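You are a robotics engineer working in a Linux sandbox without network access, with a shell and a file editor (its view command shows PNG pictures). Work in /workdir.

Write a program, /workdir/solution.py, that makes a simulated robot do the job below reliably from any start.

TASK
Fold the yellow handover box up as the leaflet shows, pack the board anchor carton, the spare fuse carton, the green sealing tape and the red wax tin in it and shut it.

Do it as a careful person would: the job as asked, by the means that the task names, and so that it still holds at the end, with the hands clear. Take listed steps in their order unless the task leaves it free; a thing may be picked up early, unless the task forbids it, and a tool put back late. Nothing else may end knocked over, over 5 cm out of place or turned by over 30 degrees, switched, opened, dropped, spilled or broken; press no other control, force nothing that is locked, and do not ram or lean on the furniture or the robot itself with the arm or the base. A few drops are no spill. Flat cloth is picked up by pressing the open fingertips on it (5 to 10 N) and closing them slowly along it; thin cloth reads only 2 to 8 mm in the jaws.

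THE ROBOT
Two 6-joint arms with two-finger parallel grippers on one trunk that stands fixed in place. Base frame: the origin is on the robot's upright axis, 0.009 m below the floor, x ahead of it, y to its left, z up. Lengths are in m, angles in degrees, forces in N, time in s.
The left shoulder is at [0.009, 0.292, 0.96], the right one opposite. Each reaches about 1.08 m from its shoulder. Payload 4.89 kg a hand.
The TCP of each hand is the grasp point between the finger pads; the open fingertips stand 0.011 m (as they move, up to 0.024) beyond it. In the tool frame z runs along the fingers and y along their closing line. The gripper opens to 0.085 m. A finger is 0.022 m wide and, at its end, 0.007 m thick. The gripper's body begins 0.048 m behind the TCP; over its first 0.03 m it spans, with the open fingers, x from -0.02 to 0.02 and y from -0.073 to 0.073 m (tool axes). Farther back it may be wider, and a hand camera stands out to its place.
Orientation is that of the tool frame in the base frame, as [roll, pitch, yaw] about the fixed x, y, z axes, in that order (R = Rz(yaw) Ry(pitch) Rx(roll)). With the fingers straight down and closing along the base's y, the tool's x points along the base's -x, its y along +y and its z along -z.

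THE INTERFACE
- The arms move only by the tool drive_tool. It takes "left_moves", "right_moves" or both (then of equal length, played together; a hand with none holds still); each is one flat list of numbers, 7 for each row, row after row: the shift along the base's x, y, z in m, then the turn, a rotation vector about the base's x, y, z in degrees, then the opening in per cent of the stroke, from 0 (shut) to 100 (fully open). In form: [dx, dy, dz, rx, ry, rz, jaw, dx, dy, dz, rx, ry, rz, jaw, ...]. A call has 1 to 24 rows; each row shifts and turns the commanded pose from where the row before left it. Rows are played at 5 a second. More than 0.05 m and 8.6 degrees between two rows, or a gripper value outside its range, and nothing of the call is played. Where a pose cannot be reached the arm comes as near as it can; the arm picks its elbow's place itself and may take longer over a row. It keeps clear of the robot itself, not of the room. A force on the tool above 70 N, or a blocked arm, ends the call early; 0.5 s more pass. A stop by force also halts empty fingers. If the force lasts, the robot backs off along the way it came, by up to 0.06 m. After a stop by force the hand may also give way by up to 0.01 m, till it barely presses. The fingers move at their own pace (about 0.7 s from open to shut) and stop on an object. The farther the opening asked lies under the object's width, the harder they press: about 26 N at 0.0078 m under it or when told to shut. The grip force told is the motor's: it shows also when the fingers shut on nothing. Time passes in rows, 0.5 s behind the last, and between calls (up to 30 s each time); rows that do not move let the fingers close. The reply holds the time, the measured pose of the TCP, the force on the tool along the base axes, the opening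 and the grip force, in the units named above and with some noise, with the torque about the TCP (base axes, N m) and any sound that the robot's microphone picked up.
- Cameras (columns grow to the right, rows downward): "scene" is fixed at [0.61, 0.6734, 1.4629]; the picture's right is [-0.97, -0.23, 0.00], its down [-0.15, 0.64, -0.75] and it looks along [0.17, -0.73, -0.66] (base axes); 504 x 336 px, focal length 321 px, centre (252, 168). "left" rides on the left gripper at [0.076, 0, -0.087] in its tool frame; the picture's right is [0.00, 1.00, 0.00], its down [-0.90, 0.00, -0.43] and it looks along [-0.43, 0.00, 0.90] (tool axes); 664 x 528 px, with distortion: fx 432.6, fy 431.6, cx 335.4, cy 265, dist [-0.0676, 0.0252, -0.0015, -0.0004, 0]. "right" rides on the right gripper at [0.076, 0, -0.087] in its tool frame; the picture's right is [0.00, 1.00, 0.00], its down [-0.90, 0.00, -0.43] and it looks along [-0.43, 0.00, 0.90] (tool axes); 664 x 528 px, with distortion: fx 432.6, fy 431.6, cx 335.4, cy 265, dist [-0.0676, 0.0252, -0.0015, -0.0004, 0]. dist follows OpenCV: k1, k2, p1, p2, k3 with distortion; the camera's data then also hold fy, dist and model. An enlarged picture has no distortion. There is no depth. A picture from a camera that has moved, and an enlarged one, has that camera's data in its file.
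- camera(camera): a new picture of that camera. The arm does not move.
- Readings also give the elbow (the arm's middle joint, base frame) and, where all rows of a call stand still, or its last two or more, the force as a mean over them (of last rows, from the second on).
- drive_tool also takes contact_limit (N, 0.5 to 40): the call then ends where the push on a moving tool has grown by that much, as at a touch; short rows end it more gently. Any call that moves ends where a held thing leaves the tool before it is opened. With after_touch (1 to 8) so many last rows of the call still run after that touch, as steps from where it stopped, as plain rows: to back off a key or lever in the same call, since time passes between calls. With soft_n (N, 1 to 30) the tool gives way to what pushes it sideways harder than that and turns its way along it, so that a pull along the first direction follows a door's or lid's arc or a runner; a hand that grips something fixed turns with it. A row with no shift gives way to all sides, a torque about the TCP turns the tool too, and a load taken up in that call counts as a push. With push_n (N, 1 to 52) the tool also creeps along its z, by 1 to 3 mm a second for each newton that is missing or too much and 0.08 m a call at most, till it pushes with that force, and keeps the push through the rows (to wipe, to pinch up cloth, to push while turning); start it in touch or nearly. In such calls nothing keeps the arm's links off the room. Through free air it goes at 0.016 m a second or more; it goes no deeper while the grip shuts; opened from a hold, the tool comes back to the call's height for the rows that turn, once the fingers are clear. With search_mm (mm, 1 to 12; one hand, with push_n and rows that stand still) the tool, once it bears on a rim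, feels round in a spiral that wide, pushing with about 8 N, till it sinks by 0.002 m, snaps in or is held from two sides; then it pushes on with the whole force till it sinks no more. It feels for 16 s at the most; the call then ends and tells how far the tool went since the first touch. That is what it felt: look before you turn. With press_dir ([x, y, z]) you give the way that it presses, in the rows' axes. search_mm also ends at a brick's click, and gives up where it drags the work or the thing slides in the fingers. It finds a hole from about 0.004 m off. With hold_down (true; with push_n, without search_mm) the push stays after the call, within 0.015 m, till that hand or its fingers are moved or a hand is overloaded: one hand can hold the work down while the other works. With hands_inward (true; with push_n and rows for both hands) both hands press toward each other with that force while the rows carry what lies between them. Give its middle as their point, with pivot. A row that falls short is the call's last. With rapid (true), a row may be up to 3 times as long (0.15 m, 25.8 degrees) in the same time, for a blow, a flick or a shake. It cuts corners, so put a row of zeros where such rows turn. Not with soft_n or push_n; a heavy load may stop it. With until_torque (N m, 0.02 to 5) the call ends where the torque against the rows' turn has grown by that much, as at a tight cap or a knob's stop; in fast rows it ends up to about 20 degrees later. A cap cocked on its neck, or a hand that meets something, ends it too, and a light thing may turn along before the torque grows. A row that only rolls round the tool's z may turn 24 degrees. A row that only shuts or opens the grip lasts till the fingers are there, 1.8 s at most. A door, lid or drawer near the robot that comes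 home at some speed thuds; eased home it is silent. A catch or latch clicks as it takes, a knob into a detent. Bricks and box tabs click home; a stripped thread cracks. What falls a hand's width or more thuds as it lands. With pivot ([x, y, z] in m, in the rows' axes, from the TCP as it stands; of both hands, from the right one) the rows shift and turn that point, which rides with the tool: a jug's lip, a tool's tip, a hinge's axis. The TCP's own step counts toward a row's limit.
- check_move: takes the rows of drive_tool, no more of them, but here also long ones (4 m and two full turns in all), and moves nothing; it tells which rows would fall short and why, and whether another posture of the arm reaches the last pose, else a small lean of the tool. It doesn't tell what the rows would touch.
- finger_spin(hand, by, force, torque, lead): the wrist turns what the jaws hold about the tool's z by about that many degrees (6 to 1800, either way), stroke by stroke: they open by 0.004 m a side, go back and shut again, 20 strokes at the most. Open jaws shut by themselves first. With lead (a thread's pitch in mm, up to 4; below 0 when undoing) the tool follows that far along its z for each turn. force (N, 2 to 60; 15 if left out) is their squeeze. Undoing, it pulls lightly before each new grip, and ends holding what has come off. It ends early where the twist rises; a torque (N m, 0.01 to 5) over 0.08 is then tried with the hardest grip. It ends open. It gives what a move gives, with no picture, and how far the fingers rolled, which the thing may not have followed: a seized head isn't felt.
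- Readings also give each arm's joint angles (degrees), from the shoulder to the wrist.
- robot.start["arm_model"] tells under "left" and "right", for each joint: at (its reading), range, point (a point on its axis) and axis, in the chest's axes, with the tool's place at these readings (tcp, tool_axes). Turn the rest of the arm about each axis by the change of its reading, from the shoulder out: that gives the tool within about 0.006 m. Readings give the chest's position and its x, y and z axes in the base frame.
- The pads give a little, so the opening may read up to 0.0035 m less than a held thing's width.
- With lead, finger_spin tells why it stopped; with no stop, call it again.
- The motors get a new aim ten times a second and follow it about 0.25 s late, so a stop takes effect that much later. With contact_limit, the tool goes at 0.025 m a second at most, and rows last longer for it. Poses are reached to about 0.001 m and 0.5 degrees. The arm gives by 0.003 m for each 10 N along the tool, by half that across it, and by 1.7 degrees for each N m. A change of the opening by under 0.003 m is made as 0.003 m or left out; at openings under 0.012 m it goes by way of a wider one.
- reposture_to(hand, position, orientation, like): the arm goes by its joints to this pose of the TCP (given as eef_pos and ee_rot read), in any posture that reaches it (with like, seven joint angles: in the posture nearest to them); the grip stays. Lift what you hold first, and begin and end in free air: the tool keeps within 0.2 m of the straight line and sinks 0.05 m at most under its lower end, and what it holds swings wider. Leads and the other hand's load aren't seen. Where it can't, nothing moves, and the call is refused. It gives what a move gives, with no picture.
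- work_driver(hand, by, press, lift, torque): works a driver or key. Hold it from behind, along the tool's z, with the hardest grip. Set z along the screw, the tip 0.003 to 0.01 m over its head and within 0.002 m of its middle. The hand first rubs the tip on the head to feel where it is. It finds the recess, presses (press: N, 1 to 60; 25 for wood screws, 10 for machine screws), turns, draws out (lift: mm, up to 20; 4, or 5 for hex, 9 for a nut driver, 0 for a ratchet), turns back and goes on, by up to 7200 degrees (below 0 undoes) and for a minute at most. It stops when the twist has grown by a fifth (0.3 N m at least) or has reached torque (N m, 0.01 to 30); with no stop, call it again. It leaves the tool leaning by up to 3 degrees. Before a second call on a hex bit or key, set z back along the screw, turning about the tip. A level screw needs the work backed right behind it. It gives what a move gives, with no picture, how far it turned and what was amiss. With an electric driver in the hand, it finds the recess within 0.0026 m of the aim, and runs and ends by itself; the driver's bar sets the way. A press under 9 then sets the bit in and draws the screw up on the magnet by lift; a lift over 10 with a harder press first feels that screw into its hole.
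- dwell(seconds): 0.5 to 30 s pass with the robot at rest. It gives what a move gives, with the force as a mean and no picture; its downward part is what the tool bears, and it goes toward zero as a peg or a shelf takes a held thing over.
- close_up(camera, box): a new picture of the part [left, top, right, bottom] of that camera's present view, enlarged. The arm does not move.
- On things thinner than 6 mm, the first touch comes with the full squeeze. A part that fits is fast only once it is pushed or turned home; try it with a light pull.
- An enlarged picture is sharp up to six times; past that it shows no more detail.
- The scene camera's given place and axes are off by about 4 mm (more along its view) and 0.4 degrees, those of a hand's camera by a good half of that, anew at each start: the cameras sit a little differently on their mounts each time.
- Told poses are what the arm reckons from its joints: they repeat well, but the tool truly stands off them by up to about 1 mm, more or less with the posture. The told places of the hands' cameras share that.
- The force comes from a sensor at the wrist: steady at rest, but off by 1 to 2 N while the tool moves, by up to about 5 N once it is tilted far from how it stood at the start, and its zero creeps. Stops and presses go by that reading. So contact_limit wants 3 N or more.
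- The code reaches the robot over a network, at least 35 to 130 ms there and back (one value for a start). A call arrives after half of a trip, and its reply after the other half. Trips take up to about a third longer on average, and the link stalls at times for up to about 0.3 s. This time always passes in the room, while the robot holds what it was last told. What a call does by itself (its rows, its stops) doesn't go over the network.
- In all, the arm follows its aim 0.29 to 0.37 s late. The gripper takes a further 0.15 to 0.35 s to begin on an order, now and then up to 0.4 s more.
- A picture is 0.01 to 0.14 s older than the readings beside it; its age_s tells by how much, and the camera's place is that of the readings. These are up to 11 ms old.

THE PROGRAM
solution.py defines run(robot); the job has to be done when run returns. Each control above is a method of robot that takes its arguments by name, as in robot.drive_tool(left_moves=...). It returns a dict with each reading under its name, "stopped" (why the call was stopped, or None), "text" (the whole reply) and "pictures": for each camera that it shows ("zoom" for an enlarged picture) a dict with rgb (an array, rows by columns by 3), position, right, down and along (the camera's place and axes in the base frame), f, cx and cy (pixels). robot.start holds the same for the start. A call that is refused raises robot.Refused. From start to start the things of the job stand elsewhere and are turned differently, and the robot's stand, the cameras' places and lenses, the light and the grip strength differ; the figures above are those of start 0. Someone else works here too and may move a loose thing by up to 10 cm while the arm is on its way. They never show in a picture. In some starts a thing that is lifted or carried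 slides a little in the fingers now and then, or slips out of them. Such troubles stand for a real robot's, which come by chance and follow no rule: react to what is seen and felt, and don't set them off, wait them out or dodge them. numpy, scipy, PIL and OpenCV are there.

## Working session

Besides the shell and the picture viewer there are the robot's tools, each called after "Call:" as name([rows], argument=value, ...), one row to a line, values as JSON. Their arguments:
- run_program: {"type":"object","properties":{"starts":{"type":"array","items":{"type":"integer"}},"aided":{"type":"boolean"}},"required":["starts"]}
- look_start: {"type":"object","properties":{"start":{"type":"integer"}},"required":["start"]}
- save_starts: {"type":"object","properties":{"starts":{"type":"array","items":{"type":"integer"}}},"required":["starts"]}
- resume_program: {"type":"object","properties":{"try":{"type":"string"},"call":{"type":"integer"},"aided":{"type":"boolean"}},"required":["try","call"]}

Start 0 reads:
time_s: 0.0
left_eef_pos: [0.5549, 0.0778, 1.0907]
left_ee_rot: [179.9, 0.0, -180.0]
left_contact_force: [0.0, 0.0, 0.0]
left_wrist_torque: [0.0, 0.0, 0.0]
left_opening: 0.0851
left_grip_force: 0.1
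left_joint angles: [21.8, 13.2, 0.0, 82.8, 96.0, 90.1, 21.8]
left_elbow: [0.147, 0.377, 1.374]
right_eef_pos: [0.4994, -0.4208, 1.0805]
right_ee_rot: [-179.9, 0.1, 180.0]
right_contact_force: [0.0, 0.0, 0.0]
right_wrist_torque: [0.0, 0.0, 0.0]
right_opening: 0.0851
right_grip_force: 0.0
right_joint angles: [-17.9, -9.4, 0.0, 107.8, 98.5, 90.0, -17.8]
right_elbow: [-0.0039, -0.392, 1.3789]
chest position: [-0.0001, 0.0, 0.9598]
chest axes: [[1.0, 0.0003, 0.0], [-0.0003, 1.0, 0.0], [0.0, 0.0, 1.0]]
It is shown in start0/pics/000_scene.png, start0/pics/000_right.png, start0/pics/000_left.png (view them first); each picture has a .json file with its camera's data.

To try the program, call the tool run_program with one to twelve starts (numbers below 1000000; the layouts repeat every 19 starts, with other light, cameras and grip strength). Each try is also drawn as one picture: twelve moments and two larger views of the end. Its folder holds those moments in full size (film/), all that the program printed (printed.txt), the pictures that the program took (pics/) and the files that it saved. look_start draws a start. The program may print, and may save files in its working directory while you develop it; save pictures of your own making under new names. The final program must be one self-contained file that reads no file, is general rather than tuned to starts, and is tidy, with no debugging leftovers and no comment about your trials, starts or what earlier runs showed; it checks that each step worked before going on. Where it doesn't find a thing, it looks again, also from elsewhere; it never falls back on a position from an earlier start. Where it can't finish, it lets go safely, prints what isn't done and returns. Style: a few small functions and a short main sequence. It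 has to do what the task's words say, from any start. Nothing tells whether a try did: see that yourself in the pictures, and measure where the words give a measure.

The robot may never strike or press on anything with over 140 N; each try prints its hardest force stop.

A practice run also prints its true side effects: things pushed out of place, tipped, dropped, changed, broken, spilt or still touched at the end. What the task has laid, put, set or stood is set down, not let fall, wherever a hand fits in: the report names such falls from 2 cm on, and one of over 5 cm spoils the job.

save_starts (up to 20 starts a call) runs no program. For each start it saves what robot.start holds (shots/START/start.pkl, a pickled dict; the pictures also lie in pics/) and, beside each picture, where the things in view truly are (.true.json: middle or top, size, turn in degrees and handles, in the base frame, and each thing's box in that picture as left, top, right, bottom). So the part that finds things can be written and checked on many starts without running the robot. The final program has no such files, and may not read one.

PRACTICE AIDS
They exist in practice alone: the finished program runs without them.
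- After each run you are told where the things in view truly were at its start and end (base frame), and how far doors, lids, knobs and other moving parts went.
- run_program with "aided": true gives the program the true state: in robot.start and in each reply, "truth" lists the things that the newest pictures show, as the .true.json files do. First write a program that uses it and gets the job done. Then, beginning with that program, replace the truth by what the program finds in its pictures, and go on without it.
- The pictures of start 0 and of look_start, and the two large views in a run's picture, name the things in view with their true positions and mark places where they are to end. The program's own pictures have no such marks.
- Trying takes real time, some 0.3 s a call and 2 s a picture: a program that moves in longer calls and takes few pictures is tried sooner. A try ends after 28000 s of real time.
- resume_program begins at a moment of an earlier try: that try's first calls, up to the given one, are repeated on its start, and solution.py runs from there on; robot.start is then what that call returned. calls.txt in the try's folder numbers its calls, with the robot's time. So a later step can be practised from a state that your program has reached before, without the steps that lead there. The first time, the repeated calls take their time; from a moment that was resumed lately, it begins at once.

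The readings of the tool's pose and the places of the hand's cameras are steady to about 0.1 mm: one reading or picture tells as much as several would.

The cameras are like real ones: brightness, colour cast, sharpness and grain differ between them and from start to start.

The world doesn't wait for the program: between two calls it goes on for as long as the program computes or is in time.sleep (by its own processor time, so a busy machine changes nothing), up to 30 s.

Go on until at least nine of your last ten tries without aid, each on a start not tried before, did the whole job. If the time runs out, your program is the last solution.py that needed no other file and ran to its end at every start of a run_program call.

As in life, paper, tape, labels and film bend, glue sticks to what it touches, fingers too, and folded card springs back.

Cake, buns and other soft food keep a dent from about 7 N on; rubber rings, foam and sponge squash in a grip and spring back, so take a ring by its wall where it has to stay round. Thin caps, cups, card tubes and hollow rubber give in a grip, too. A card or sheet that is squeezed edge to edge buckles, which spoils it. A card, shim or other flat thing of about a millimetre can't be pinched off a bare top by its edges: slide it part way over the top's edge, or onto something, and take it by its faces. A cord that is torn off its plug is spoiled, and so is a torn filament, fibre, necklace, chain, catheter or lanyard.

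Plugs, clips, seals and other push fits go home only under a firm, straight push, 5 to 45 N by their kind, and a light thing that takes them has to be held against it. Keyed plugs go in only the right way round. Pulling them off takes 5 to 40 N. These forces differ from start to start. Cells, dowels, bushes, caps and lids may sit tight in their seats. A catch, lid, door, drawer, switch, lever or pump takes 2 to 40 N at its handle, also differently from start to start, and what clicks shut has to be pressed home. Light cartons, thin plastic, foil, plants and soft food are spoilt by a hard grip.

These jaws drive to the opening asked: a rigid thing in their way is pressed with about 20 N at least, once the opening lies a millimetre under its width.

```bash
cd /workdir; ls -laR . | head -50; cat start0/pics/*.json
```

```text
.:
total 16
drwxr-xr-x  4 agent agent 4096 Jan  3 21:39 .
drwxr-xr-x 22 root  root  4096 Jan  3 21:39 ..
drwxr-xr-x  2 agent agent 4096 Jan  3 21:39 pics
drwxr-xr-x  3 agent agent 4096 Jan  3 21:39 start0

./pics:
total 8
drwxr-xr-x 2 agent agent 4096 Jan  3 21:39 .
drwxr-xr-x 4 agent agent 4096 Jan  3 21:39 ..

./start0:
total 12
drwxr-xr-x 3 agent agent 4096 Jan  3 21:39 .
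drwxr-xr-x 4 agent agent 4096 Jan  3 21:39 ..
drwxr-xr-x 2 agent agent 4096 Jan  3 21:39 pics

./start0/pics:
total 1272
drwxr-xr-x 2 agent agent   4096 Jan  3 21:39 .
drwxr-xr-x 3 agent agent   4096 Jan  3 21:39 ..
-rw-r--r-- 1 agent agent    274 Jan  1  1970 000_left.json
-rw-r--r-- 1 agent agent 517486 Jan  1  1970 000_left.png
-rw-r--r-- 1 agent agent    271 Jan  1  1970 000_right.json
-rw-r--r-- 1 agent agent 435182 Jan  1  1970 000_right.png
-rw-r--r-- 1 agent agent    195 Jan  1  1970 000_scene.json
-rw-r--r-- 1 agent agent 320853 Jan  1  1970 000_scene.png
{"position": [0.4797, 0.0763, 1.1776], "right": [0.0005, 1.0, 0.003], "down": [0.9032, -0.0017, 0.4292], "along": [0.4292, 0.0025, -0.9032], "f": 432.6, "cx": 335.4, "cy": 265.0, "fy": 431.6, "dist": [-0.0676, 0.0252, -0.0015, -0.0004, 0], "model": "radial", "age_s": 0.023}{"position": [0.425, -0.421, 1.1674], "right": [0.001, 1.0, 0.0006], "down": [0.9023, -0.0011, 0.431], "along": [0.431, 0.0001, -0.9023], "f": 432.6, "cx": 335.4, "cy": 265.0, "fy": 431.6, "dist": [-0.0676, 0.0252, -0.0015, -0.0004, 0], "model": "radial", "age_s": 0.039}{"position": [0.61, 0.6734, 1.4629], "right": [-0.9725, -0.2328, 0.0], "down": [-0.1536, 0.6419, -0.7513], "along": [0.1749, -0.7306, -0.66], "f": 321.3, "cx": 252.0, "cy": 168.0, "age_s": 0.121}
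```

View /workdir/start0/pics/000_scene.png

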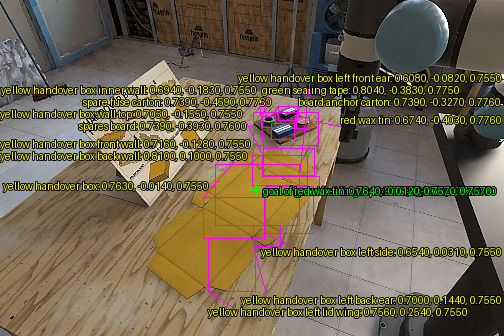

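View /workdir/start0/pics/000_right.png

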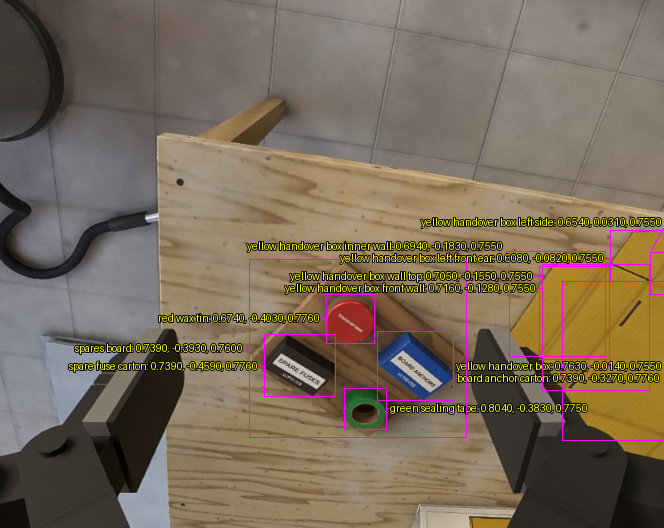

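View /workdir/start0/pics/000_left.png

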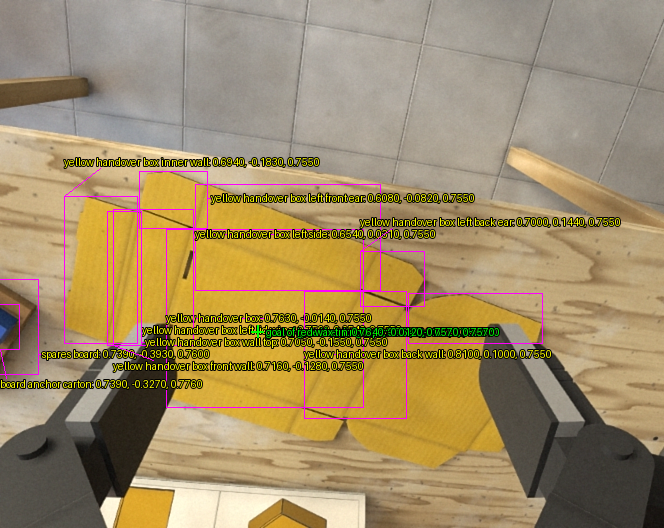

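Call:
save_starts(starts=[0,1,2,3,4,5,6,7,8,9,10,11,12,13,14,15,16,17,18])

```text
shots/0: start.pkl, pics/000_scene.true.json, pics/000_right.true.json, pics/000_left.true.json
shots/1: start.pkl, pics/000_scene.true.json, pics/000_right.true.json, pics/000_left.true.json
shots/2: start.pkl, pics/000_scene.true.json, pics/000_right.true.json, pics/000_left.true.json
shots/3: start.pkl, pics/000_scene.true.json, pics/000_right.true.json, pics/000_left.true.json
shots/4: start.pkl, pics/000_scene.true.json, pics/000_right.true.json, pics/000_left.true.json
shots/5: start.pkl, pics/000_scene.true.json, pics/000_right.true.json, pics/000_left.true.json
shots/6: start.pkl, pics/000_scene.true.json, pics/000_right.true.json, pics/000_left.true.json
shots/7: start.pkl, pics/000_scene.true.json, pics/000_right.true.json, pics/000_left.true.json
shots/8: start.pkl, pics/000_scene.true.json, pics/000_right.true.json, pics/000_left.true.json
shots/9: start.pkl, pics/000_scene.true.json, pics/000_right.true.json, pics/000_left.true.json
shots/10: start.pkl, pics/000_scene.true.json, pics/000_right.true.json, pics/000_left.true.json
shots/11: start.pkl, pics/000_scene.true.json, pics/000_right.true.json, pics/000_left.true.json
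shots/12: start.pkl, pics/000_scene.true.json, pics/000_right.true.json, pics/000_left.true.json
shots/13: start.pkl, pics/000_scene.true.json, pics/000_right.true.json, pics/000_left.true.json
shots/14: start.pkl, pics/000_scene.true.json, pics/000_right.true.json, pics/000_left.true.json
shots/15: start.pkl, pics/000_scene.true.json, pics/000_right.true.json, pics/000_left.true.json
shots/16: start.pkl, pics/000_scene.true.json, pics/000_right.true.json, pics/000_left.true.json
shots/17: start.pkl, pics/000_scene.true.json, pics/000_right.true.json, pics/000_left.true.json
shots/18: start.pkl, pics/000_scene.true.json, pics/000_right.true.json, pics/000_left.true.json
```

```bash
cd /workdir; ls -R shots/0; for c in scene left right; do echo $c; cat shots/0/pics/000_$c.true.json; echo; done; python3 -c "
import pickle
s=pickle.load(open('shots/0/start.pkl','rb'))
for k,v in s.items():
    if k!='pictures': print(k,':',v)
print({k:(v if k!='rgb' else v.shape) for k,v in s['pictures']['left'].items()})
"; nproc; free -g; python3 -c "import mujoco" ; pip list 2>/dev/null
```

```text
shots/0:
pics
start.pkl

shots/0/pics:
000_left.json
000_left.png
000_left.true.json
000_right.json
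000_right.png
000_right.true.json
000_scene.json
000_scene.png
000_scene.true.json
scene
{"time_s": 0.0, "things": [{"name": "yellow handover box", "centre": [0.763, -0.014, 0.755], "size": [0.183, 0.193, 0.003], "yaw": -22.0, "tilt": 0, "foot_top_z": [0.754, 0.757], "box": [215, 164, 299, 225]}, {"name": "board anchor carton", "centre": [0.739, -0.327, 0.776], "size": [0.075, 0.046, 0.021], "yaw": 46.0, "tilt": 0, "foot_top_z": [0.766, 0.787], "box": [271, 123, 294, 139]}, {"name": "yellow handover box inside", "top": [0.764, -0.012, 0.757], "size": [0.156, 0.156], "yaw": -22.0}, {"name": "spare fuse carton", "centre": [0.739, -0.459, 0.776], "size": [0.068, 0.042, 0.02], "yaw": 52.0, "tilt": 0, "foot_top_z": [0.766, 0.786], "box": [278, 106, 298, 120]}, {"name": "green sealing tape", "centre": [0.804, -0.383, 0.775], "size": [0.05, 0.05, 0.019], "yaw": 49.0, "tilt": 0, "foot_top_z": [0.766, 0.785], "box": [262, 116, 275, 127]}, {"name": "red wax tin", "centre": [0.674, -0.403, 0.776], "size": [0.052, 0.052, 0.02], "yaw": 49.0, "tilt": 0, "foot_top_z": [0.766, 0.786], "box": [296, 117, 309, 128]}, {"name": "yellow handover box left side", "centre": [0.654, 0.031, 0.755], "moves": "turns", "axis": [0.38, 0.93, 0.0], "pivot": [0.678, 0.021, 0.755], "now": 0.0, "shut_open": [90.0, 0.0], "box": [265, 186, 313, 233]}, {"name": "yellow handover box left back ear", "centre": [0.7, 0.144, 0.755], "handles": [[0.719, 0.161, 0.755]], "moves": "turns", "axis": [0.93, -0.38, 0.0], "pivot": [0.689, 0.118, 0.755], "now": 0.0, "shut_open": [90.0, 0.0], "box": [253, 225, 280, 246]}, {"name": "yellow handover box left front ear", "centre": [0.608, -0.082, 0.755], "handles": [[0.609, -0.107, 0.755]], "moves": "turns", "axis": [-0.93, 0.38, 0.0], "pivot": [0.618, -0.055, 0.755], "now": -0.0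, "shut_open": [90.0, 0.0], "box": [299, 176, 319, 193]}, {"name": "spares board", "centre": [0.739, -0.393, 0.76], "size": [0.19, 0.17, 0.012], "yaw": 49.0, "tilt": 0, "foot_top_z": [0.754, 0.766], "box": [253, 112, 318, 145]}, {"name": "yellow handover box back wall", "centre": [0.81, 0.1, 0.755], "moves": "turns", "axis": [0.93, -0.38, 0.0], "pivot": [0.8, 0.076, 0.755], "now": -0.0, "shut_open": [90.0, 0.0], "box": [203, 197, 264, 238]}, {"name": "yellow handover box front wall", "centre": [0.716, -0.128, 0.755], "moves": "turns", "axis": [-0.93, 0.38, 0.0], "pivot": [0.727, -0.103, 0.755], "now": -0.0, "shut_open": [90.0, 0.0], "box": [252, 155, 307, 185]}, {"name": "yellow handover box left lid wing", "centre": [0.756, 0.254, 0.755], "handles": [[0.746, 0.271, 0.755]], "moves": "turns", "axis": [0.38, 0.93, 0.0], "pivot": [0.774, 0.243, 0.755], "now": 0.0, "shut_open": [90.0, 0.0], "box": [208, 238, 255, 291]}, {"name": "yellow handover box wall top", "centre": [0.705, -0.155, 0.755], "moves": "turns", "axis": [-0.93, 0.38, 0.0], "pivot": [0.707, -0.152, 0.755], "now": -0.0, "shut_open": [90.0, 0.0], "box": [262, 155, 307, 176]}, {"name": "yellow handover box inner wall", "centre": [0.694, -0.183, 0.755], "handles": [[0.687, -0.199, 0.755]], "moves": "turns", "axis": [-0.93, 0.38, 0.0], "pivot": [0.704, -0.158, 0.755], "now": -0.0, "shut_open": [90.0, 0.0], "box": [263, 148, 314, 175]}]}
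left
{"time_s": 0.0, "things": [{"name": "yellow handover box", "centre": [0.763, -0.014, 0.755], "size": [0.183, 0.193, 0.003], "yaw": -22.0, "tilt": 0, "foot_top_z": [0.754, 0.757], "box": [166, 229, 363, 407]}, {"name": "board anchor carton", "centre": [0.739, -0.327, 0.776], "size": [0.075, 0.046, 0.021], "yaw": 46.0, "tilt": 0, "foot_top_z": [0.766, 0.787], "box": [-6, 304, 19, 349]}, {"name": "yellow handover box inside", "top": [0.764, -0.012, 0.757], "size": [0.156, 0.156], "yaw": -22.0}, {"name": "spare fuse carton", "centre": [0.739, -0.459, 0.776], "size": [0.068, 0.042, 0.02], "yaw": 52.0, "tilt": 0, "foot_top_z": [0.766, 0.786]}, {"name": "green sealing tape", "centre": [0.804, -0.383, 0.775], "size": [0.05, 0.05, 0.019], "yaw": 49.0, "tilt": 0, "foot_top_z": [0.766, 0.785]}, {"name": "red wax tin", "centre": [0.674, -0.403, 0.776], "size": [0.052, 0.052, 0.02], "yaw": 49.0, "tilt": 0, "foot_top_z": [0.766, 0.786]}, {"name": "yellow handover box left side", "centre": [0.654, 0.031, 0.755], "moves": "turns", "axis": [0.38, 0.93, 0.0], "pivot": [0.678, 0.021, 0.755], "now": 0.0, "shut_open": [90.0, 0.0], "box": [195, 184, 380, 290]}, {"name": "yellow handover box left back ear", "centre": [0.7, 0.144, 0.755], "handles": [[0.719, 0.161, 0.755]], "moves": "turns", "axis": [0.93, -0.38, 0.0], "pivot": [0.689, 0.118, 0.755], "now": 0.0, "shut_open": [90.0, 0.0], "box": [360, 251, 424, 306]}, {"name": "yellow handover box left front ear", "centre": [0.608, -0.082, 0.755], "handles": [[0.609, -0.107, 0.755]], "moves": "turns", "axis": [-0.93, 0.38, 0.0], "pivot": [0.618, -0.055, 0.755], "now": -0.0, "shut_open": [90.0, 0.0], "box": [139, 171, 207, 228]}, {"name": "spares board", "centre": [0.739, -0.393, 0.76], "size": [0.19, 0.17, 0.012], "yaw": 49.0, "tilt": 0, "foot_top_z":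 [0.754, 0.766], "box": [-6, 279, 38, 374]}, {"name": "yellow handover box back wall", "centre": [0.81, 0.1, 0.755], "moves": "turns", "axis": [0.93, -0.38, 0.0], "pivot": [0.8, 0.076, 0.755], "now": -0.0, "shut_open": [90.0, 0.0], "box": [304, 291, 406, 418]}, {"name": "yellow handover box front wall", "centre": [0.716, -0.128, 0.755], "moves": "turns", "axis": [-0.93, 0.38, 0.0], "pivot": [0.727, -0.103, 0.755], "now": -0.0, "shut_open": [90.0, 0.0], "box": [113, 209, 193, 345]}, {"name": "yellow handover box left lid wing", "centre": [0.756, 0.254, 0.755], "handles": [[0.746, 0.271, 0.755]], "moves": "turns", "axis": [0.38, 0.93, 0.0], "pivot": [0.774, 0.243, 0.755], "now": 0.0, "shut_open": [90.0, 0.0], "box": [408, 293, 542, 343]}, {"name": "yellow handover box wall top", "centre": [0.705, -0.155, 0.755], "moves": "turns", "axis": [-0.93, 0.38, 0.0], "pivot": [0.707, -0.152, 0.755], "now": -0.0, "shut_open": [90.0, 0.0], "box": [107, 211, 141, 345]}, {"name": "yellow handover box inner wall", "centre": [0.694, -0.183, 0.755], "handles": [[0.687, -0.199, 0.755]], "moves": "turns", "axis": [-0.93, 0.38, 0.0], "pivot": [0.704, -0.158, 0.755], "now": -0.0, "shut_open": [90.0, 0.0], "box": [64, 196, 137, 343]}]}
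right
{"time_s": 0.0, "things": [{"name": "yellow handover box", "centre": [0.763, -0.014, 0.755], "size": [0.183, 0.193, 0.003], "yaw": -22.0, "tilt": 0, "foot_top_z": [0.754, 0.757], "box": [562, 281, 676, 440]}, {"name": "board anchor carton", "centre": [0.739, -0.327, 0.776], "size": [0.075, 0.046, 0.021], "yaw": 46.0, "tilt": 0, "foot_top_z": [0.766, 0.787], "box": [377, 331, 453, 400]}, {"name": "yellow handover box inside", "top": [0.764, -0.012, 0.757], "size": [0.156, 0.156], "yaw": -22.0}, {"name": "spare fuse carton", "centre": [0.739, -0.459, 0.776], "size": [0.068, 0.042, 0.02], "yaw": 52.0, "tilt": 0, "foot_top_z": [0.766, 0.786], "box": [264, 334, 335, 396]}, {"name": "green sealing tape", "centre": [0.804, -0.383, 0.775], "size": [0.05, 0.05, 0.019], "yaw": 49.0, "tilt": 0, "foot_top_z": [0.766, 0.785], "box": [344, 388, 386, 429]}, {"name": "red wax tin", "centre": [0.674, -0.403, 0.776], "size": [0.052, 0.052, 0.02], "yaw": 49.0, "tilt": 0, "foot_top_z": [0.766, 0.786], "box": [326, 294, 374, 343]}, {"name": "yellow handover box left side", "centre": [0.654, 0.031, 0.755], "moves": "turns", "axis": [0.38, 0.93, 0.0], "pivot": [0.678, 0.021, 0.755], "now": 0.0, "shut_open": [90.0, 0.0], "box": [650, 252, 676, 294]}, {"name": "yellow handover box left back ear", "centre": [0.7, 0.144, 0.755], "handles": [[0.719, 0.161, 0.755]], "moves": "turns", "axis": [0.93, -0.38, 0.0], "pivot": [0.689, 0.118, 0.755], "now": 0.0, "shut_open": [90.0, 0.0]}, {"name": "yellow handover box left front ear", "centre": [0.608, -0.082, 0.755], "handles": [[0.609, -0.107, 0.755]], "moves": "turns", "axis": [-0.93, 0.38, 0.0], "pivot": [0.618, -0.055, 0.755], "now": -0.0, "shut_open": [90.0, 0.0], "box": [610, 230, 676, 281]}, {"name": "spares board", "centre": [0.739, -0.393, 0.76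], "size": [0.19, 0.17, 0.012], "yaw": 49.0, "tilt": 0, "foot_top_z": [0.754, 0.766], "box": [249, 259, 466, 437]}, {"name": "yellow handover box back wall", "centre": [0.81, 0.1, 0.755], "moves": "turns", "axis": [0.93, -0.38, 0.0], "pivot": [0.8, 0.076, 0.755], "now": -0.0, "shut_open": [90.0, 0.0]}, {"name": "yellow handover box front wall", "centre": [0.716, -0.128, 0.755], "moves": "turns", "axis": [-0.93, 0.38, 0.0], "pivot": [0.727, -0.103, 0.755], "now": -0.0, "shut_open": [90.0, 0.0], "box": [542, 264, 649, 390]}, {"name": "yellow handover box left lid wing", "centre": [0.756, 0.254, 0.755], "handles": [[0.746, 0.271, 0.755]], "moves": "turns", "axis": [0.38, 0.93, 0.0], "pivot": [0.774, 0.243, 0.755], "now": 0.0, "shut_open": [90.0, 0.0]}, {"name": "yellow handover box wall top", "centre": [0.705, -0.155, 0.755], "moves": "turns", "axis": [-0.93, 0.38, 0.0], "pivot": [0.707, -0.152, 0.755], "now": -0.0, "shut_open": [90.0, 0.0], "box": [539, 266, 609, 359]}, {"name": "yellow handover box inner wall", "centre": [0.694, -0.183, 0.755], "handles": [[0.687, -0.199, 0.755]], "moves": "turns", "axis": [-0.93, 0.38, 0.0], "pivot": [0.704, -0.158, 0.755], "now": -0.0, "shut_open": [90.0, 0.0], "box": [509, 251, 605, 356]}]}
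stopped : None
text : time_s: 0.0
left_eef_pos: [0.5549, 0.0778, 1.0907]
left_ee_rot: [179.9, 0.0, -180.0]
left_contact_force: [0.0, 0.0, 0.0]
left_wrist_torque: [0.0, 0.0, 0.0]
left_opening: 0.0851
left_grip_force: 0.1
left_joint angles: [21.8, 13.2, 0.0, 82.8, 96.0, 90.1, 21.8]
left_elbow: [0.147, 0.377, 1.374]
right_eef_pos: [0.4994, -0.4208, 1.0805]
right_ee_rot: [-179.9, 0.1, 180.0]
right_contact_force: [0.0, 0.0, 0.0]
right_wrist_torque: [0.0, 0.0, 0.0]
right_opening: 0.0851
right_grip_force: 0.0
right_joint angles: [-17.9, -9.4, 0.0, 107.8, 98.5, 90.0, -17.8]
right_elbow: [-0.0039, -0.392, 1.3789]
chest position: [-0.0001, 0.0, 0.9598]
chest axes: [[1.0, 0.0003, 0.0], [-0.0003, 1.0, 0.0], [0.0, 0.0, 1.0]]
time_s : 0.0
left_eef_pos : [0.5549, 0.0778, 1.0907]
left_ee_rot : [179.9, 0.0, -180.0]
left_contact_force : [0.0, 0.0, 0.0]
left_wrist_torque : [0.0, 0.0, 0.0]
left_opening : 0.0851
left_grip_force : 0.1
left_joint angles : [21.8, 13.2, 0.0, 82.8, 96.0, 90.1, 21.8]
left_elbow : [0.147, 0.377, 1.374]
right_eef_pos : [0.4994, -0.4208, 1.0805]
right_ee_rot : [-179.9, 0.1, 180.0]
right_contact_force : [0.0, 0.0, 0.0]
right_wrist_torque : [0.0, 0.0, 0.0]
right_opening : 0.0851
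right_grip_force : 0.0
right_joint angles : [-17.9, -9.4, 0.0, 107.8, 98.5, 90.0, -17.8]
right_elbow : [-0.0039, -0.392, 1.3789]
chest position : [-0.0001, 0.0, 0.9598]
chest axes : [[1.0, 0.0003, 0.0], [-0.0003, 1.0, 0.0], [0.0, 0.0, 1.0]]
arm_model : {'left': {'at': [21.82, 13.2, 0.0, 82.84, 96.0, 90.05, 21.8], 'range': [[-170.0, 170.0], [-95.0, 112.0], [0.0, 0.0], [2.0, 164.0], [-66.0, 273.0], [-170.0, 170.0], [-175.0, 175.0]], 'point': [[0.06, 0.42, 0.0], [0.0087, 0.2919, 0.0], [0.0087, 0.2919, 0.0], [0.1475, 0.3774, 0.4138], [0.5094, 0.2325, 0.3725], [0.4622, 0.1146, 0.3725], [0.555, 0.0776, 0.2724]], 'axis': [[0.0, 0.0, -1.0], [0.3717, 0.9284, 0.0], [0.0, 0.0, 0.0], [0.3717, 0.9284, 0.0], [-0.3717, -0.9284, 0.0], [0.9284, -0.3717, -0.0009], [0.0005, -0.0012, 1.0]], 'slides': [False, False, False, False, False, False, False], 'tcp': [0.5549, 0.0777, 0.1304], 'tool_axes': [[-1.0, 0.0003, 0.0005], [0.0003, 1.0, 0.0012], [-0.0005, 0.0012, -1.0]]}, 'right': {'at': [-17.87, -9.43, 0.0, 107.8, 98.46, 90.04, -17.83], 'range': [[-170.0, 170.0], [-95.0, 112.0], [0.0, 0.0], [2.0, 164.0], [-66.0, 273.0], [-170.0, 170.0], [-175.0, 175.0]], 'point': [[0.06, -0.42, 0.0], [0.1023, -0.2887, 0.0], [0.1023, -0.2887, 0.0], [-0.0042, -0.392, 0.4192], [0.365, -0.511, 0.3622], [0.4039, -0.3901, 0.3622], [0.4992, -0.4209, 0.2624]], 'axis': [[0.0, 0.0, 1.0], [0.3069, 0.9518, 0.0], [0.0, 0.0, 0.0], [0.3069, 0.9518, 0.0], [-0.3069, -0.9518, 0.0], [-0.9518, 0.3069, -0.0016], [0.0014, -0.0011, -1.0]], 'slides': [False, False, False, False, False, False, False], 'tcp': [0.4994, -0.4211, 0.1203], 'tool_axes': [[-1.0, 0.0008, -0.0014], [0.0008, 1.0, -0.0011], [0.0014, -0.0011, -1.0]]}}
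{'position': array([0.4797, 0.0763, 1.1776]), 'right': array([5.e-04, 1.e+00, 3.e-03]), 'down': array([ 0.9032, -0.0017,  0.4292]), 'along': array([ 0.4292,  0.0025, -0.9032]), 'f': 432.6, 'cx': 335.4, 'cy': 265.0, 'fy': 431.6, 'dist': array([-0.0676,  0.0252, -0.0015, -0.0004,  0.    ]), 'model': 'radial', 'age_s': 0.023, 'rgb': (528, 664, 3)}
2
               total        used        free      shared  buff/cache   available
Mem:               3           0           3           0           0           3
Swap:              0           0           0
```

View /workdir/shots/0/pics/000_scene.png

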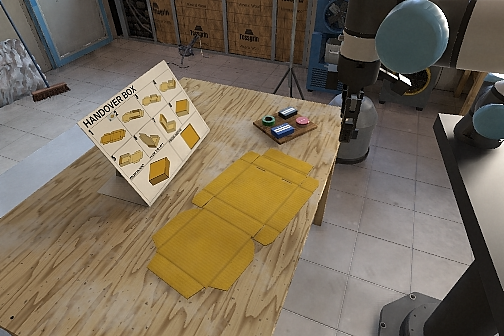

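```bash
cd /workdir; python3 -c "
import sys; print(sys.version)
import cv2, scipy, numpy; print(cv2.__version__, scipy.__version__, numpy.__version__)
try:
    import mujoco; print('mujoco', mujoco.__version__)
except Exception as e: print(e)
try:
    import matplotlib; print('mpl', matplotlib.__version__)
except Exception as e: print(e)
"
mkdir -p tmp; python3 -c "
from PIL import Image
import json
for part,(a,b) in enumerate([(0,9),(9,19)]):
    n=b-a
    W=Image.new('RGB',(504*3,336*((n+2)//3)))
    for i in range(a,b):
        W.paste(Image.open(f'shots/{i}/pics/000_scene.png'),(((i-a)%3)*504,((i-a)//3)*336))
    W.save(f'tmp/all{part}.png')
import pickle
for i in range(19):
    t=json.load(open(f'shots/{i}/pics/000_scene.true.json'))['things']
    d={x['name']:x for x in t}
    s=pickle.load(open(f'shots/{i}/start.pkl','rb'))
    print(i,'L',s['left_eef_pos'],'R',s['right_eef_pos'],'chest',s['chest position'],'cam',s['pictures']['scene']['position'])
    for x in t:
        if 'size' in x: print('    ',x['name'],x.get('centre',x.get('top')),x['size'],x['yaw'])
    print('    ',[x['name'][20:] for x in t if 'size' not in x])
"
```

```text
3.13.15 (main, Aug  5 2026, 12:25:43) [GCC 15.3.0]
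4.12.0 1.16.1 2.3.5
mujoco 3.10.0
No module named 'matplotlib'
0 L [0.5549, 0.0778, 1.0907] R [0.4994, -0.4208, 1.0805] chest [-0.0001, 0.0, 0.9598] cam [0.61   0.6734 1.4629]
     yellow handover box [0.763, -0.014, 0.755] [0.183, 0.193, 0.003] -22.0
     board anchor carton [0.739, -0.327, 0.776] [0.075, 0.046, 0.021] 46.0
     yellow handover box inside [0.764, -0.012, 0.757] [0.156, 0.156] -22.0
     spare fuse carton [0.739, -0.459, 0.776] [0.068, 0.042, 0.02] 52.0
     green sealing tape [0.804, -0.383, 0.775] [0.05, 0.05, 0.019] 49.0
     red wax tin [0.674, -0.403, 0.776] [0.052, 0.052, 0.02] 49.0
     spares board [0.739, -0.393, 0.76] [0.19, 0.17, 0.012] 49.0
     ['left side', 'left back ear', 'left front ear', 'back wall', 'front wall', 'left lid wing', 'wall top', 'inner wall']
1 L [0.547, 0.1245, 1.0305] R [0.5686, -0.3422, 1.0566] chest [-0.0, 0.0, 0.96] cam [0.4733 0.7979 1.4044]
     yellow handover box [0.822, 0.123, 0.743] [0.183, 0.193, 0.003] -19.0
     board anchor carton [0.85, -0.219, 0.764] [0.075, 0.046, 0.021] 39.0
     yellow handover box inside [0.823, 0.125, 0.744] [0.156, 0.156] -19.0
     spare fuse carton [0.833, -0.349, 0.763] [0.068, 0.042, 0.02] 45.0
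     green sealing tape [0.907, -0.283, 0.763] [0.05, 0.05, 0.019] 42.0
     red wax tin [0.776, -0.285, 0.763] [0.052, 0.052, 0.02] 42.0
     spares board [0.841, -0.284, 0.747] [0.19, 0.17, 0.012] 42.0
     ['left front ear', 'left side', 'left back ear', 'front wall', 'wall top', 'inner wall', 'back wall']
2 L [0.5933, 0.3572, 1.0482] R [0.5635, -0.2287, 0.9828] chest [-0.0003, -0.0001, 0.9599] cam [0.3266 0.8239 1.4996]
     yellow handover box [0.821, 0.29, 0.738] [0.183, 0.193, 0.003] 2.0
     board anchor carton [0.907, -0.171, 0.759] [0.075, 0.046, 0.021] -165.0
     yellow handover box inside [0.821, 0.292, 0.739] [0.156, 0.156] 2.0
     spare fuse carton [0.975, -0.058, 0.758] [0.068, 0.042, 0.02] -159.0
     green sealing tape [0.88, -0.089, 0.758] [0.05, 0.05, 0.019] -162.0
     red wax tin [1.002, -0.14, 0.758] [0.052, 0.052, 0.02] -162.0
     ['left back ear', 'left side', 'left lid wing', 'left front ear', 'back wall', 'lid', 'front wall', 'wall top']
3 L [0.5648, 0.1854, 1.066] R [0.5959, -0.3073, 1.0233] chest [-0.0001, 0.0001, 0.96] cam [0.5153 0.7346 1.624 ]
     yellow handover box [0.778, 0.196, 0.75] [0.183, 0.193, 0.003] 13.0
     board anchor carton [0.945, -0.137, 0.771] [0.075, 0.046, 0.021] -52.0
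     yellow handover box inside [0.778, 0.198, 0.752] [0.156, 0.156] 13.0
     spare fuse carton [0.815, -0.117, 0.771] [0.068, 0.042, 0.02] -46.0
     green sealing tape [0.88, -0.193, 0.77] [0.05, 0.05, 0.019] -49.0
     red wax tin [0.88, -0.061, 0.771] [0.052, 0.052, 0.02] -49.0
     spares board [0.88, -0.127, 0.755] [0.19, 0.17, 0.012] -49.0
     ['left side', 'left back ear', 'left front ear', 'back wall', 'left lid wing', 'front wall', 'wall top', 'lid', 'inner wall']
4 L [0.5284, 0.1862, 1.0563] R [0.6363, -0.2574, 1.0168] chest [0.0001, -0.0, 0.9601] cam [0.113  0.6515 1.4014]
     yellow handover box [0.793, 0.205, 0.751] [0.183, 0.193, 0.003] 9.0
     board anchor carton [0.752, -0.081, 0.772] [0.075, 0.046, 0.021] 92.0
     yellow handover box inside [0.793, 0.207, 0.752] [0.156, 0.156] 9.0
     spare fuse carton [0.847, -0.173, 0.771] [0.068, 0.042, 0.02] 98.0
     green sealing tape [0.838, -0.074, 0.771] [0.05, 0.05, 0.019] 95.0
     red wax tin [0.761, -0.181, 0.771] [0.052, 0.052, 0.02] 95.0
     spares board [0.8, -0.127, 0.755] [0.19, 0.17, 0.012] 95.0
     ['left side', 'left back ear', 'left front ear', 'left lid wing', 'back wall', 'inner wall', 'front wall', 'wall top']
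5 L [0.5918, 0.2639, 1.0362] R [0.5911, -0.1688, 1.0804] chest [0.0002, 0.0001, 0.96] cam [0.6105 0.8607 1.7327]
     yellow handover box [0.765, 0.382, 0.755] [0.183, 0.193, 0.003] 29.0
     board anchor carton [0.862, -0.098, 0.776] [0.075, 0.046, 0.021] 8.0
     yellow handover box inside [0.764, 0.384, 0.757] [0.156, 0.156] 29.0
     spare fuse carton [0.78, -0.201, 0.776] [0.068, 0.042, 0.02] 14.0
     green sealing tape [0.878, -0.183, 0.775] [0.05, 0.05, 0.019] 11.0
     red wax tin [0.764, -0.116, 0.776] [0.052, 0.052, 0.02] 11.0
     spares board [0.821, -0.15, 0.76] [0.19, 0.17, 0.012] 11.0
     ['left side', 'left front ear', 'left back ear', 'front wall', 'wall top', 'back wall', 'inner wall', 'left lid wing', 'right side']
6 L [0.6287, 0.3355, 1.0556] R [0.5404, -0.1485, 1.0764] chest [0.0001, -0.0001, 0.96] cam [-0.1492  0.9039  1.6412]
     yellow handover box [0.728, 0.342, 0.755] [0.183, 0.193, 0.003] 6.0
     board anchor carton [0.733, -0.05, 0.776] [0.075, 0.046, 0.021] 136.0
     yellow handover box inside [0.728, 0.343, 0.757] [0.156, 0.156] 6.0
     spare fuse carton [0.865, -0.052, 0.776] [0.068, 0.042, 0.02] 142.0
     green sealing tape [0.79, 0.014, 0.775] [0.05, 0.05, 0.019] 139.0
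     red wax tin [0.808, -0.117, 0.776] [0.052, 0.052, 0.02] 139.0
     ['left side', 'left back ear', 'left front ear', 'back wall', 'front wall', 'wall top', 'inner wall', 'right side', 'left lid wing', 'right back ear']
7 L [0.6525, 0.3604, 1.0199] R [0.5656, -0.1875, 0.976] chest [0.0, -0.0001, 0.96] cam [ 0.6058 -0.5513  1.4643]
     yellow handover box [0.736, 0.188, 0.739] [0.183, 0.193, 0.003] 10.0
     board anchor carton [0.86, -0.182, 0.76] [0.075, 0.046, 0.021] -172.0
     yellow handover box inside [0.735, 0.189, 0.741] [0.156, 0.156] 10.0
     spare fuse carton [0.942, -0.078, 0.76] [0.068, 0.042, 0.02] -166.0
     green sealing tape [0.844, -0.097, 0.759] [0.05, 0.05, 0.019] -169.0
     red wax tin [0.958, -0.163, 0.76] [0.052, 0.052, 0.02] -169.0
     ['lid', 'back wall', 'left lid wing', 'left back ear', 'right lid wing', 'lid flap', 'right back ear', 'left front ear', 'left side', 'inner wall']
8 L [0.5539, 0.0859, 1.0517] R [0.614, -0.4129, 0.9875] chest [0.0001, 0.0001, 0.9602] cam [ 0.6651 -0.8458  1.9369]
     yellow handover box [0.783, 0.084, 0.755] [0.183, 0.193, 0.003] -18.0
     board anchor carton [0.732, -0.256, 0.776] [0.075, 0.046, 0.021] 96.0
     yellow handover box inside [0.783, 0.085, 0.756] [0.156, 0.156] -18.0
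     spare fuse carton [0.832, -0.341, 0.775] [0.068, 0.042, 0.02] 102.0
     green sealing tape [0.817, -0.243, 0.775] [0.05, 0.05, 0.019] 99.0
     red wax tin [0.747, -0.354, 0.775] [0.052, 0.052, 0.02] 99.0
     spares board [0.782, -0.298, 0.759] [0.19, 0.17, 0.012] 99.0
     ['left front ear', 'left side', 'left back ear', 'front wall', 'wall top', 'inner wall', 'back wall', 'left lid wing']
9 L [0.5273, 0.2876, 1.0348] R [0.5315, -0.178, 1.0539] chest [0.0001, 0.0001, 0.9601] cam [0.3469 0.9806 1.906 ]
     yellow handover box [0.735, 0.304, 0.746] [0.183, 0.193, 0.003] -16.0
     board anchor carton [0.78, -0.023, 0.767] [0.075, 0.046, 0.021] 57.0
     yellow handover box inside [0.735, 0.306, 0.748] [0.156, 0.156] -16.0
     spare fuse carton [0.806, -0.152, 0.767] [0.068, 0.042, 0.02] 63.0
     green sealing tape [0.855, -0.065, 0.766] [0.05, 0.05, 0.019] 60.0
     red wax tin [0.731, -0.11, 0.767] [0.052, 0.052, 0.02] 60.0
     spares board [0.793, -0.087, 0.751] [0.19, 0.17, 0.012] 60.0
     ['left front ear', 'left side', 'front wall', 'left back ear', 'wall top', 'inner wall', 'back wall', 'right front ear', 'right side']
10 L [0.6339, 0.2325, 0.9801] R [0.5905, -0.2893, 0.9704] chest [0.0002, -0.0002, 0.9599] cam [0.7606 1.0194 1.8809]
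     yellow handover box [0.832, 0.186, 0.739] [0.183, 0.193, 0.003] 10.0
     board anchor carton [0.796, -0.177, 0.76] [0.075, 0.046, 0.021] -179.0
     yellow handover box inside [0.832, 0.187, 0.74] [0.156, 0.156] 10.0
     spare fuse carton [0.889, -0.084, 0.759] [0.068, 0.042, 0.02] -173.0
     green sealing tape [0.79, -0.092, 0.759] [0.05, 0.05, 0.019] -176.0
     red wax tin [0.896, -0.17, 0.759] [0.052, 0.052, 0.02] -176.0
     spares board [0.843, -0.131, 0.743] [0.19, 0.17, 0.012] -176.0
     ['left back ear', 'left side', 'left lid wing', 'back wall', 'left front ear', 'lid', 'front wall', 'wall top', 'right back ear']
11 L [0.5146, 0.2225, 0.998] R [0.6428, -0.1431, 1.0481] chest [0.0001, 0.0, 0.96] cam [0.3864 0.784  1.6314]
     yellow handover box [0.766, 0.308, 0.748] [0.183, 0.193, 0.003] 20.0
     board anchor carton [0.851, -0.175, 0.769] [0.075, 0.046, 0.021] -120.0
     yellow handover box inside [0.766, 0.309, 0.749] [0.156, 0.156] 20.0
     spare fuse carton [0.821, -0.046, 0.768] [0.068, 0.042, 0.02] -114.0
     green sealing tape [0.775, -0.135, 0.768] [0.05, 0.05, 0.019] -117.0
     red wax tin [0.897, -0.086, 0.768] [0.052, 0.052, 0.02] -117.0
     spares board [0.836, -0.11, 0.752] [0.19, 0.17, 0.012] -117.0
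     ['left side', 'left back ear', 'left front ear', 'left lid wing', 'back wall', 'front wall', 'wall top', 'inner wall', 'lid']
12 L [0.6732, 0.2707, 1.0338] R [0.6736, -0.3647, 1.0075] chest [0.0, 0.0001, 0.9601] cam [ 0.0443 -0.3499  2.001 ]
     yellow handover box [0.778, 0.253, 0.75] [0.183, 0.193, 0.003] 24.0
     board anchor carton [0.797, -0.259, 0.771] [0.075, 0.046, 0.021] -129.0
     yellow handover box inside [0.777, 0.255, 0.751] [0.156, 0.156] 24.0
     spare fuse carton [0.787, -0.127, 0.77] [0.068, 0.042, 0.02] -123.0
     green sealing tape [0.728, -0.208, 0.77] [0.05, 0.05, 0.019] -126.0
     red wax tin [0.856, -0.178, 0.77] [0.052, 0.052, 0.02] -126.0
     spares board [0.792, -0.193, 0.754] [0.19, 0.17, 0.012] -126.0
     ['left side', 'left back ear', 'back wall', 'left front ear', 'left lid wing', 'front wall', 'lid', 'right side', 'right back ear']
13 L [0.556, 0.0715, 1.0428] R [0.595, -0.3974, 0.9956] chest [0.0001, 0.0001, 0.9601] cam [0.7019 0.8156 1.3723]
     yellow handover box [0.797, 0.029, 0.741] [0.183, 0.193, 0.003] 1.0
     board anchor carton [0.869, -0.442, 0.762] [0.075, 0.046, 0.021] -104.0
     yellow handover box inside [0.797, 0.031, 0.743] [0.156, 0.156] 1.0
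     spare fuse carton [0.805, -0.327, 0.762] [0.068, 0.042, 0.02] -98.0
     green sealing tape [0.785, -0.425, 0.761] [0.05, 0.05, 0.019] -101.0
     red wax tin [0.889, -0.344, 0.762] [0.052, 0.052, 0.02] -101.0
     spares board [0.837, -0.384, 0.746] [0.19, 0.17, 0.012] -101.0
     ['left side', 'left back ear', 'left front ear', 'left lid wing', 'back wall', 'inner wall', 'front wall', 'wall top', 'lid']
14 L [0.5576, 0.0557, 1.0258] R [0.615, -0.4855, 1.0639] chest [-0.0002, -0.0001, 0.96] cam [0.4345 0.6297 1.4307]
     yellow handover box [0.825, -0.033, 0.746] [0.183, 0.193, 0.003] 5.0
     board anchor carton [0.886, -0.405, 0.767] [0.075, 0.046, 0.021] -62.0
     yellow handover box inside [0.825, -0.031, 0.747] [0.156, 0.156] 5.0
     spare fuse carton [0.761, -0.363, 0.766] [0.068, 0.042, 0.02] -56.0
     green sealing tape [0.812, -0.449, 0.766] [0.05, 0.05, 0.019] -59.0
     red wax tin [0.835, -0.319, 0.766] [0.052, 0.052, 0.02] -59.0
     spares board [0.824, -0.384, 0.75] [0.19, 0.17, 0.012] -59.0
     ['left back ear', 'left side', 'left lid wing', 'back wall', 'left front ear', 'lid', 'front wall']
15 L [0.6634, 0.3318, 1.0588] R [0.5444, -0.1322, 1.0884] chest [0.0001, 0.0002, 0.9601] cam [ 0.5813 -0.4029  1.5845]
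     yellow handover box [0.78, 0.358, 0.752] [0.183, 0.193, 0.003] 8.0
     board anchor carton [0.92, -0.052, 0.773] [0.075, 0.046, 0.021] 2.0
     yellow handover box inside [0.779, 0.36, 0.753] [0.156, 0.156] 8.0
     spare fuse carton [0.828, -0.146, 0.772] [0.068, 0.042, 0.02] 8.0
     green sealing tape [0.927, -0.138, 0.772] [0.05, 0.05, 0.019] 5.0
     red wax tin [0.821, -0.06, 0.772] [0.052, 0.052, 0.02] 5.0
     ['left side', 'left front ear', 'left back ear', 'front wall', 'back wall', 'wall top', 'inner wall', 'right side', 'left lid wing', 'right front ear']
16 L [0.5265, 0.2804, 1.0212] R [0.5853, -0.2188, 1.0615] chest [-0.0, -0.0, 0.9601] cam [0.2529 1.0245 1.9286]
     yellow handover box [0.734, 0.382, 0.746] [0.183, 0.193, 0.003] 1.0
     board anchor carton [0.842, 0.035, 0.767] [0.075, 0.046, 0.021] 43.0
     yellow handover box inside [0.734, 0.384, 0.747] [0.156, 0.156] 1.0
     spare fuse carton [0.836, -0.097, 0.766] [0.068, 0.042, 0.02] 49.0
     green sealing tape [0.905, -0.024, 0.766] [0.05, 0.05, 0.019] 46.0
     red wax tin [0.773, -0.037, 0.766] [0.052, 0.052, 0.02] 46.0
     spares board [0.839, -0.031, 0.75] [0.19, 0.17, 0.012] 46.0
     ['left front ear', 'left side', 'front wall', 'wall top', 'inner wall', 'left back ear', 'back wall', 'right front ear', 'right side']
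17 L [0.5765, 0.1469, 1.0745] R [0.5213, -0.3068, 1.0852] chest [0.0002, 0.0001, 0.9601] cam [0.6645 0.6521 1.691 ]
     yellow handover box [0.81, 0.142, 0.749] [0.183, 0.193, 0.003] -11.0
     board anchor carton [0.966, -0.265, 0.77] [0.075, 0.046, 0.021] -5.0
     yellow handover box inside [0.81, 0.144, 0.75] [0.156, 0.156] -11.0
     spare fuse carton [0.863, -0.348, 0.769] [0.068, 0.042, 0.02] 1.0
     green sealing tape [0.963, -0.351, 0.769] [0.05, 0.05, 0.019] -2.0
     red wax tin [0.866, -0.262, 0.769] [0.052, 0.052, 0.02] -2.0
     ['left side', 'left front ear', 'left back ear', 'front wall', 'wall top', 'inner wall', 'back wall']
18 L [0.6332, 0.4819, 1.0688] R [0.5521, -0.0982, 1.0574] chest [-0.0, -0.0001, 0.9601] cam [0.3253 1.3342 1.6692]
     yellow handover box [0.713, 0.386, 0.753] [0.183, 0.193, 0.003] 20.0
     board anchor carton [0.809, -0.029, 0.774] [0.075, 0.046, 0.021] 90.0
     yellow handover box inside [0.712, 0.388, 0.755] [0.156, 0.156] 20.0
     spare fuse carton [0.9, -0.124, 0.774] [0.068, 0.042, 0.02] 96.0
     green sealing tape [0.895, -0.024, 0.773] [0.05, 0.05, 0.019] 93.0
     red wax tin [0.814, -0.129, 0.774] [0.052, 0.052, 0.02] 93.0
     ['back wall', 'left back ear', 'lid', 'left side', 'left lid wing', 'right back ear', 'right lid wing', 'right side', 'lid flap', 'front wall']
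```

View /workdir/tmp/all0.png

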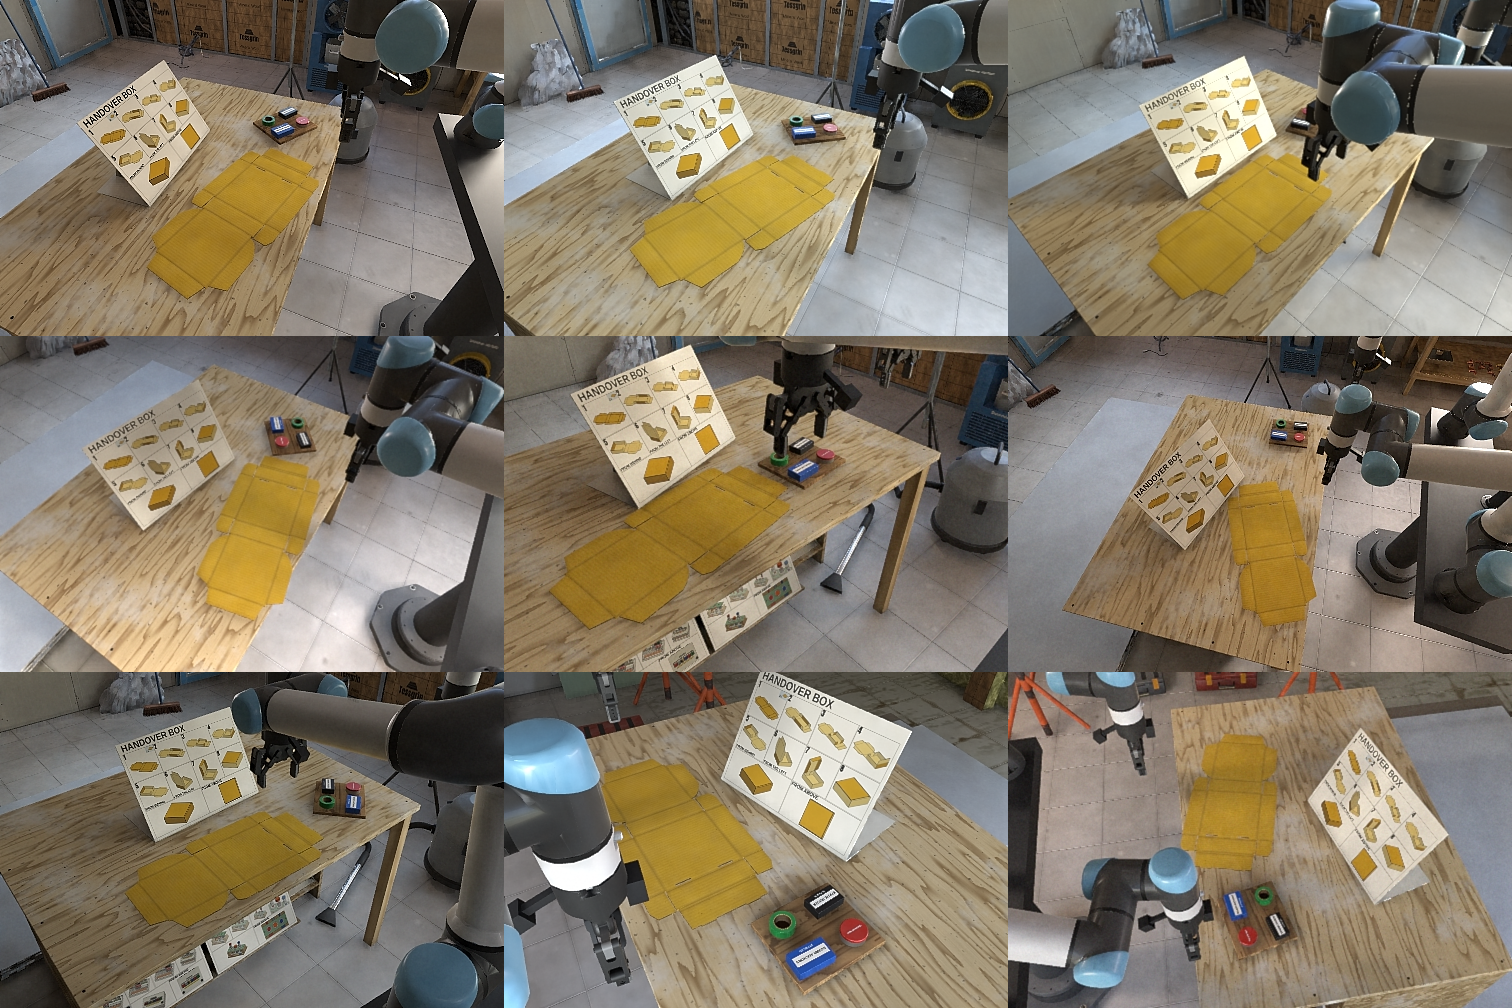

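```bash
cd /workdir; cat > solution.py <<'EOF'
import numpy as np, pickle
from scipy.spatial.transform import Rotation as Rot
def run(robot):
    out={}
    r=robot.close_up(camera='scene', box=[205,0,425,195]); out['leaf']=r
    for i,b in enumerate([[235,10,300,55],[290,25,355,70],[340,45,405,90],[225,45,290,90],[275,65,340,110],[320,85,385,135],[215,80,290,135],[275,110,350,175]]):
        r=robot.close_up(camera='scene', box=b); out['leaf%d'%i]=r
    print(r.keys())
    print(r['text'])
    print(robot.start.get('truth'))
    print([m for m in dir(robot) if not m.startswith('_')])
EOF
```

```text
(no output)
```

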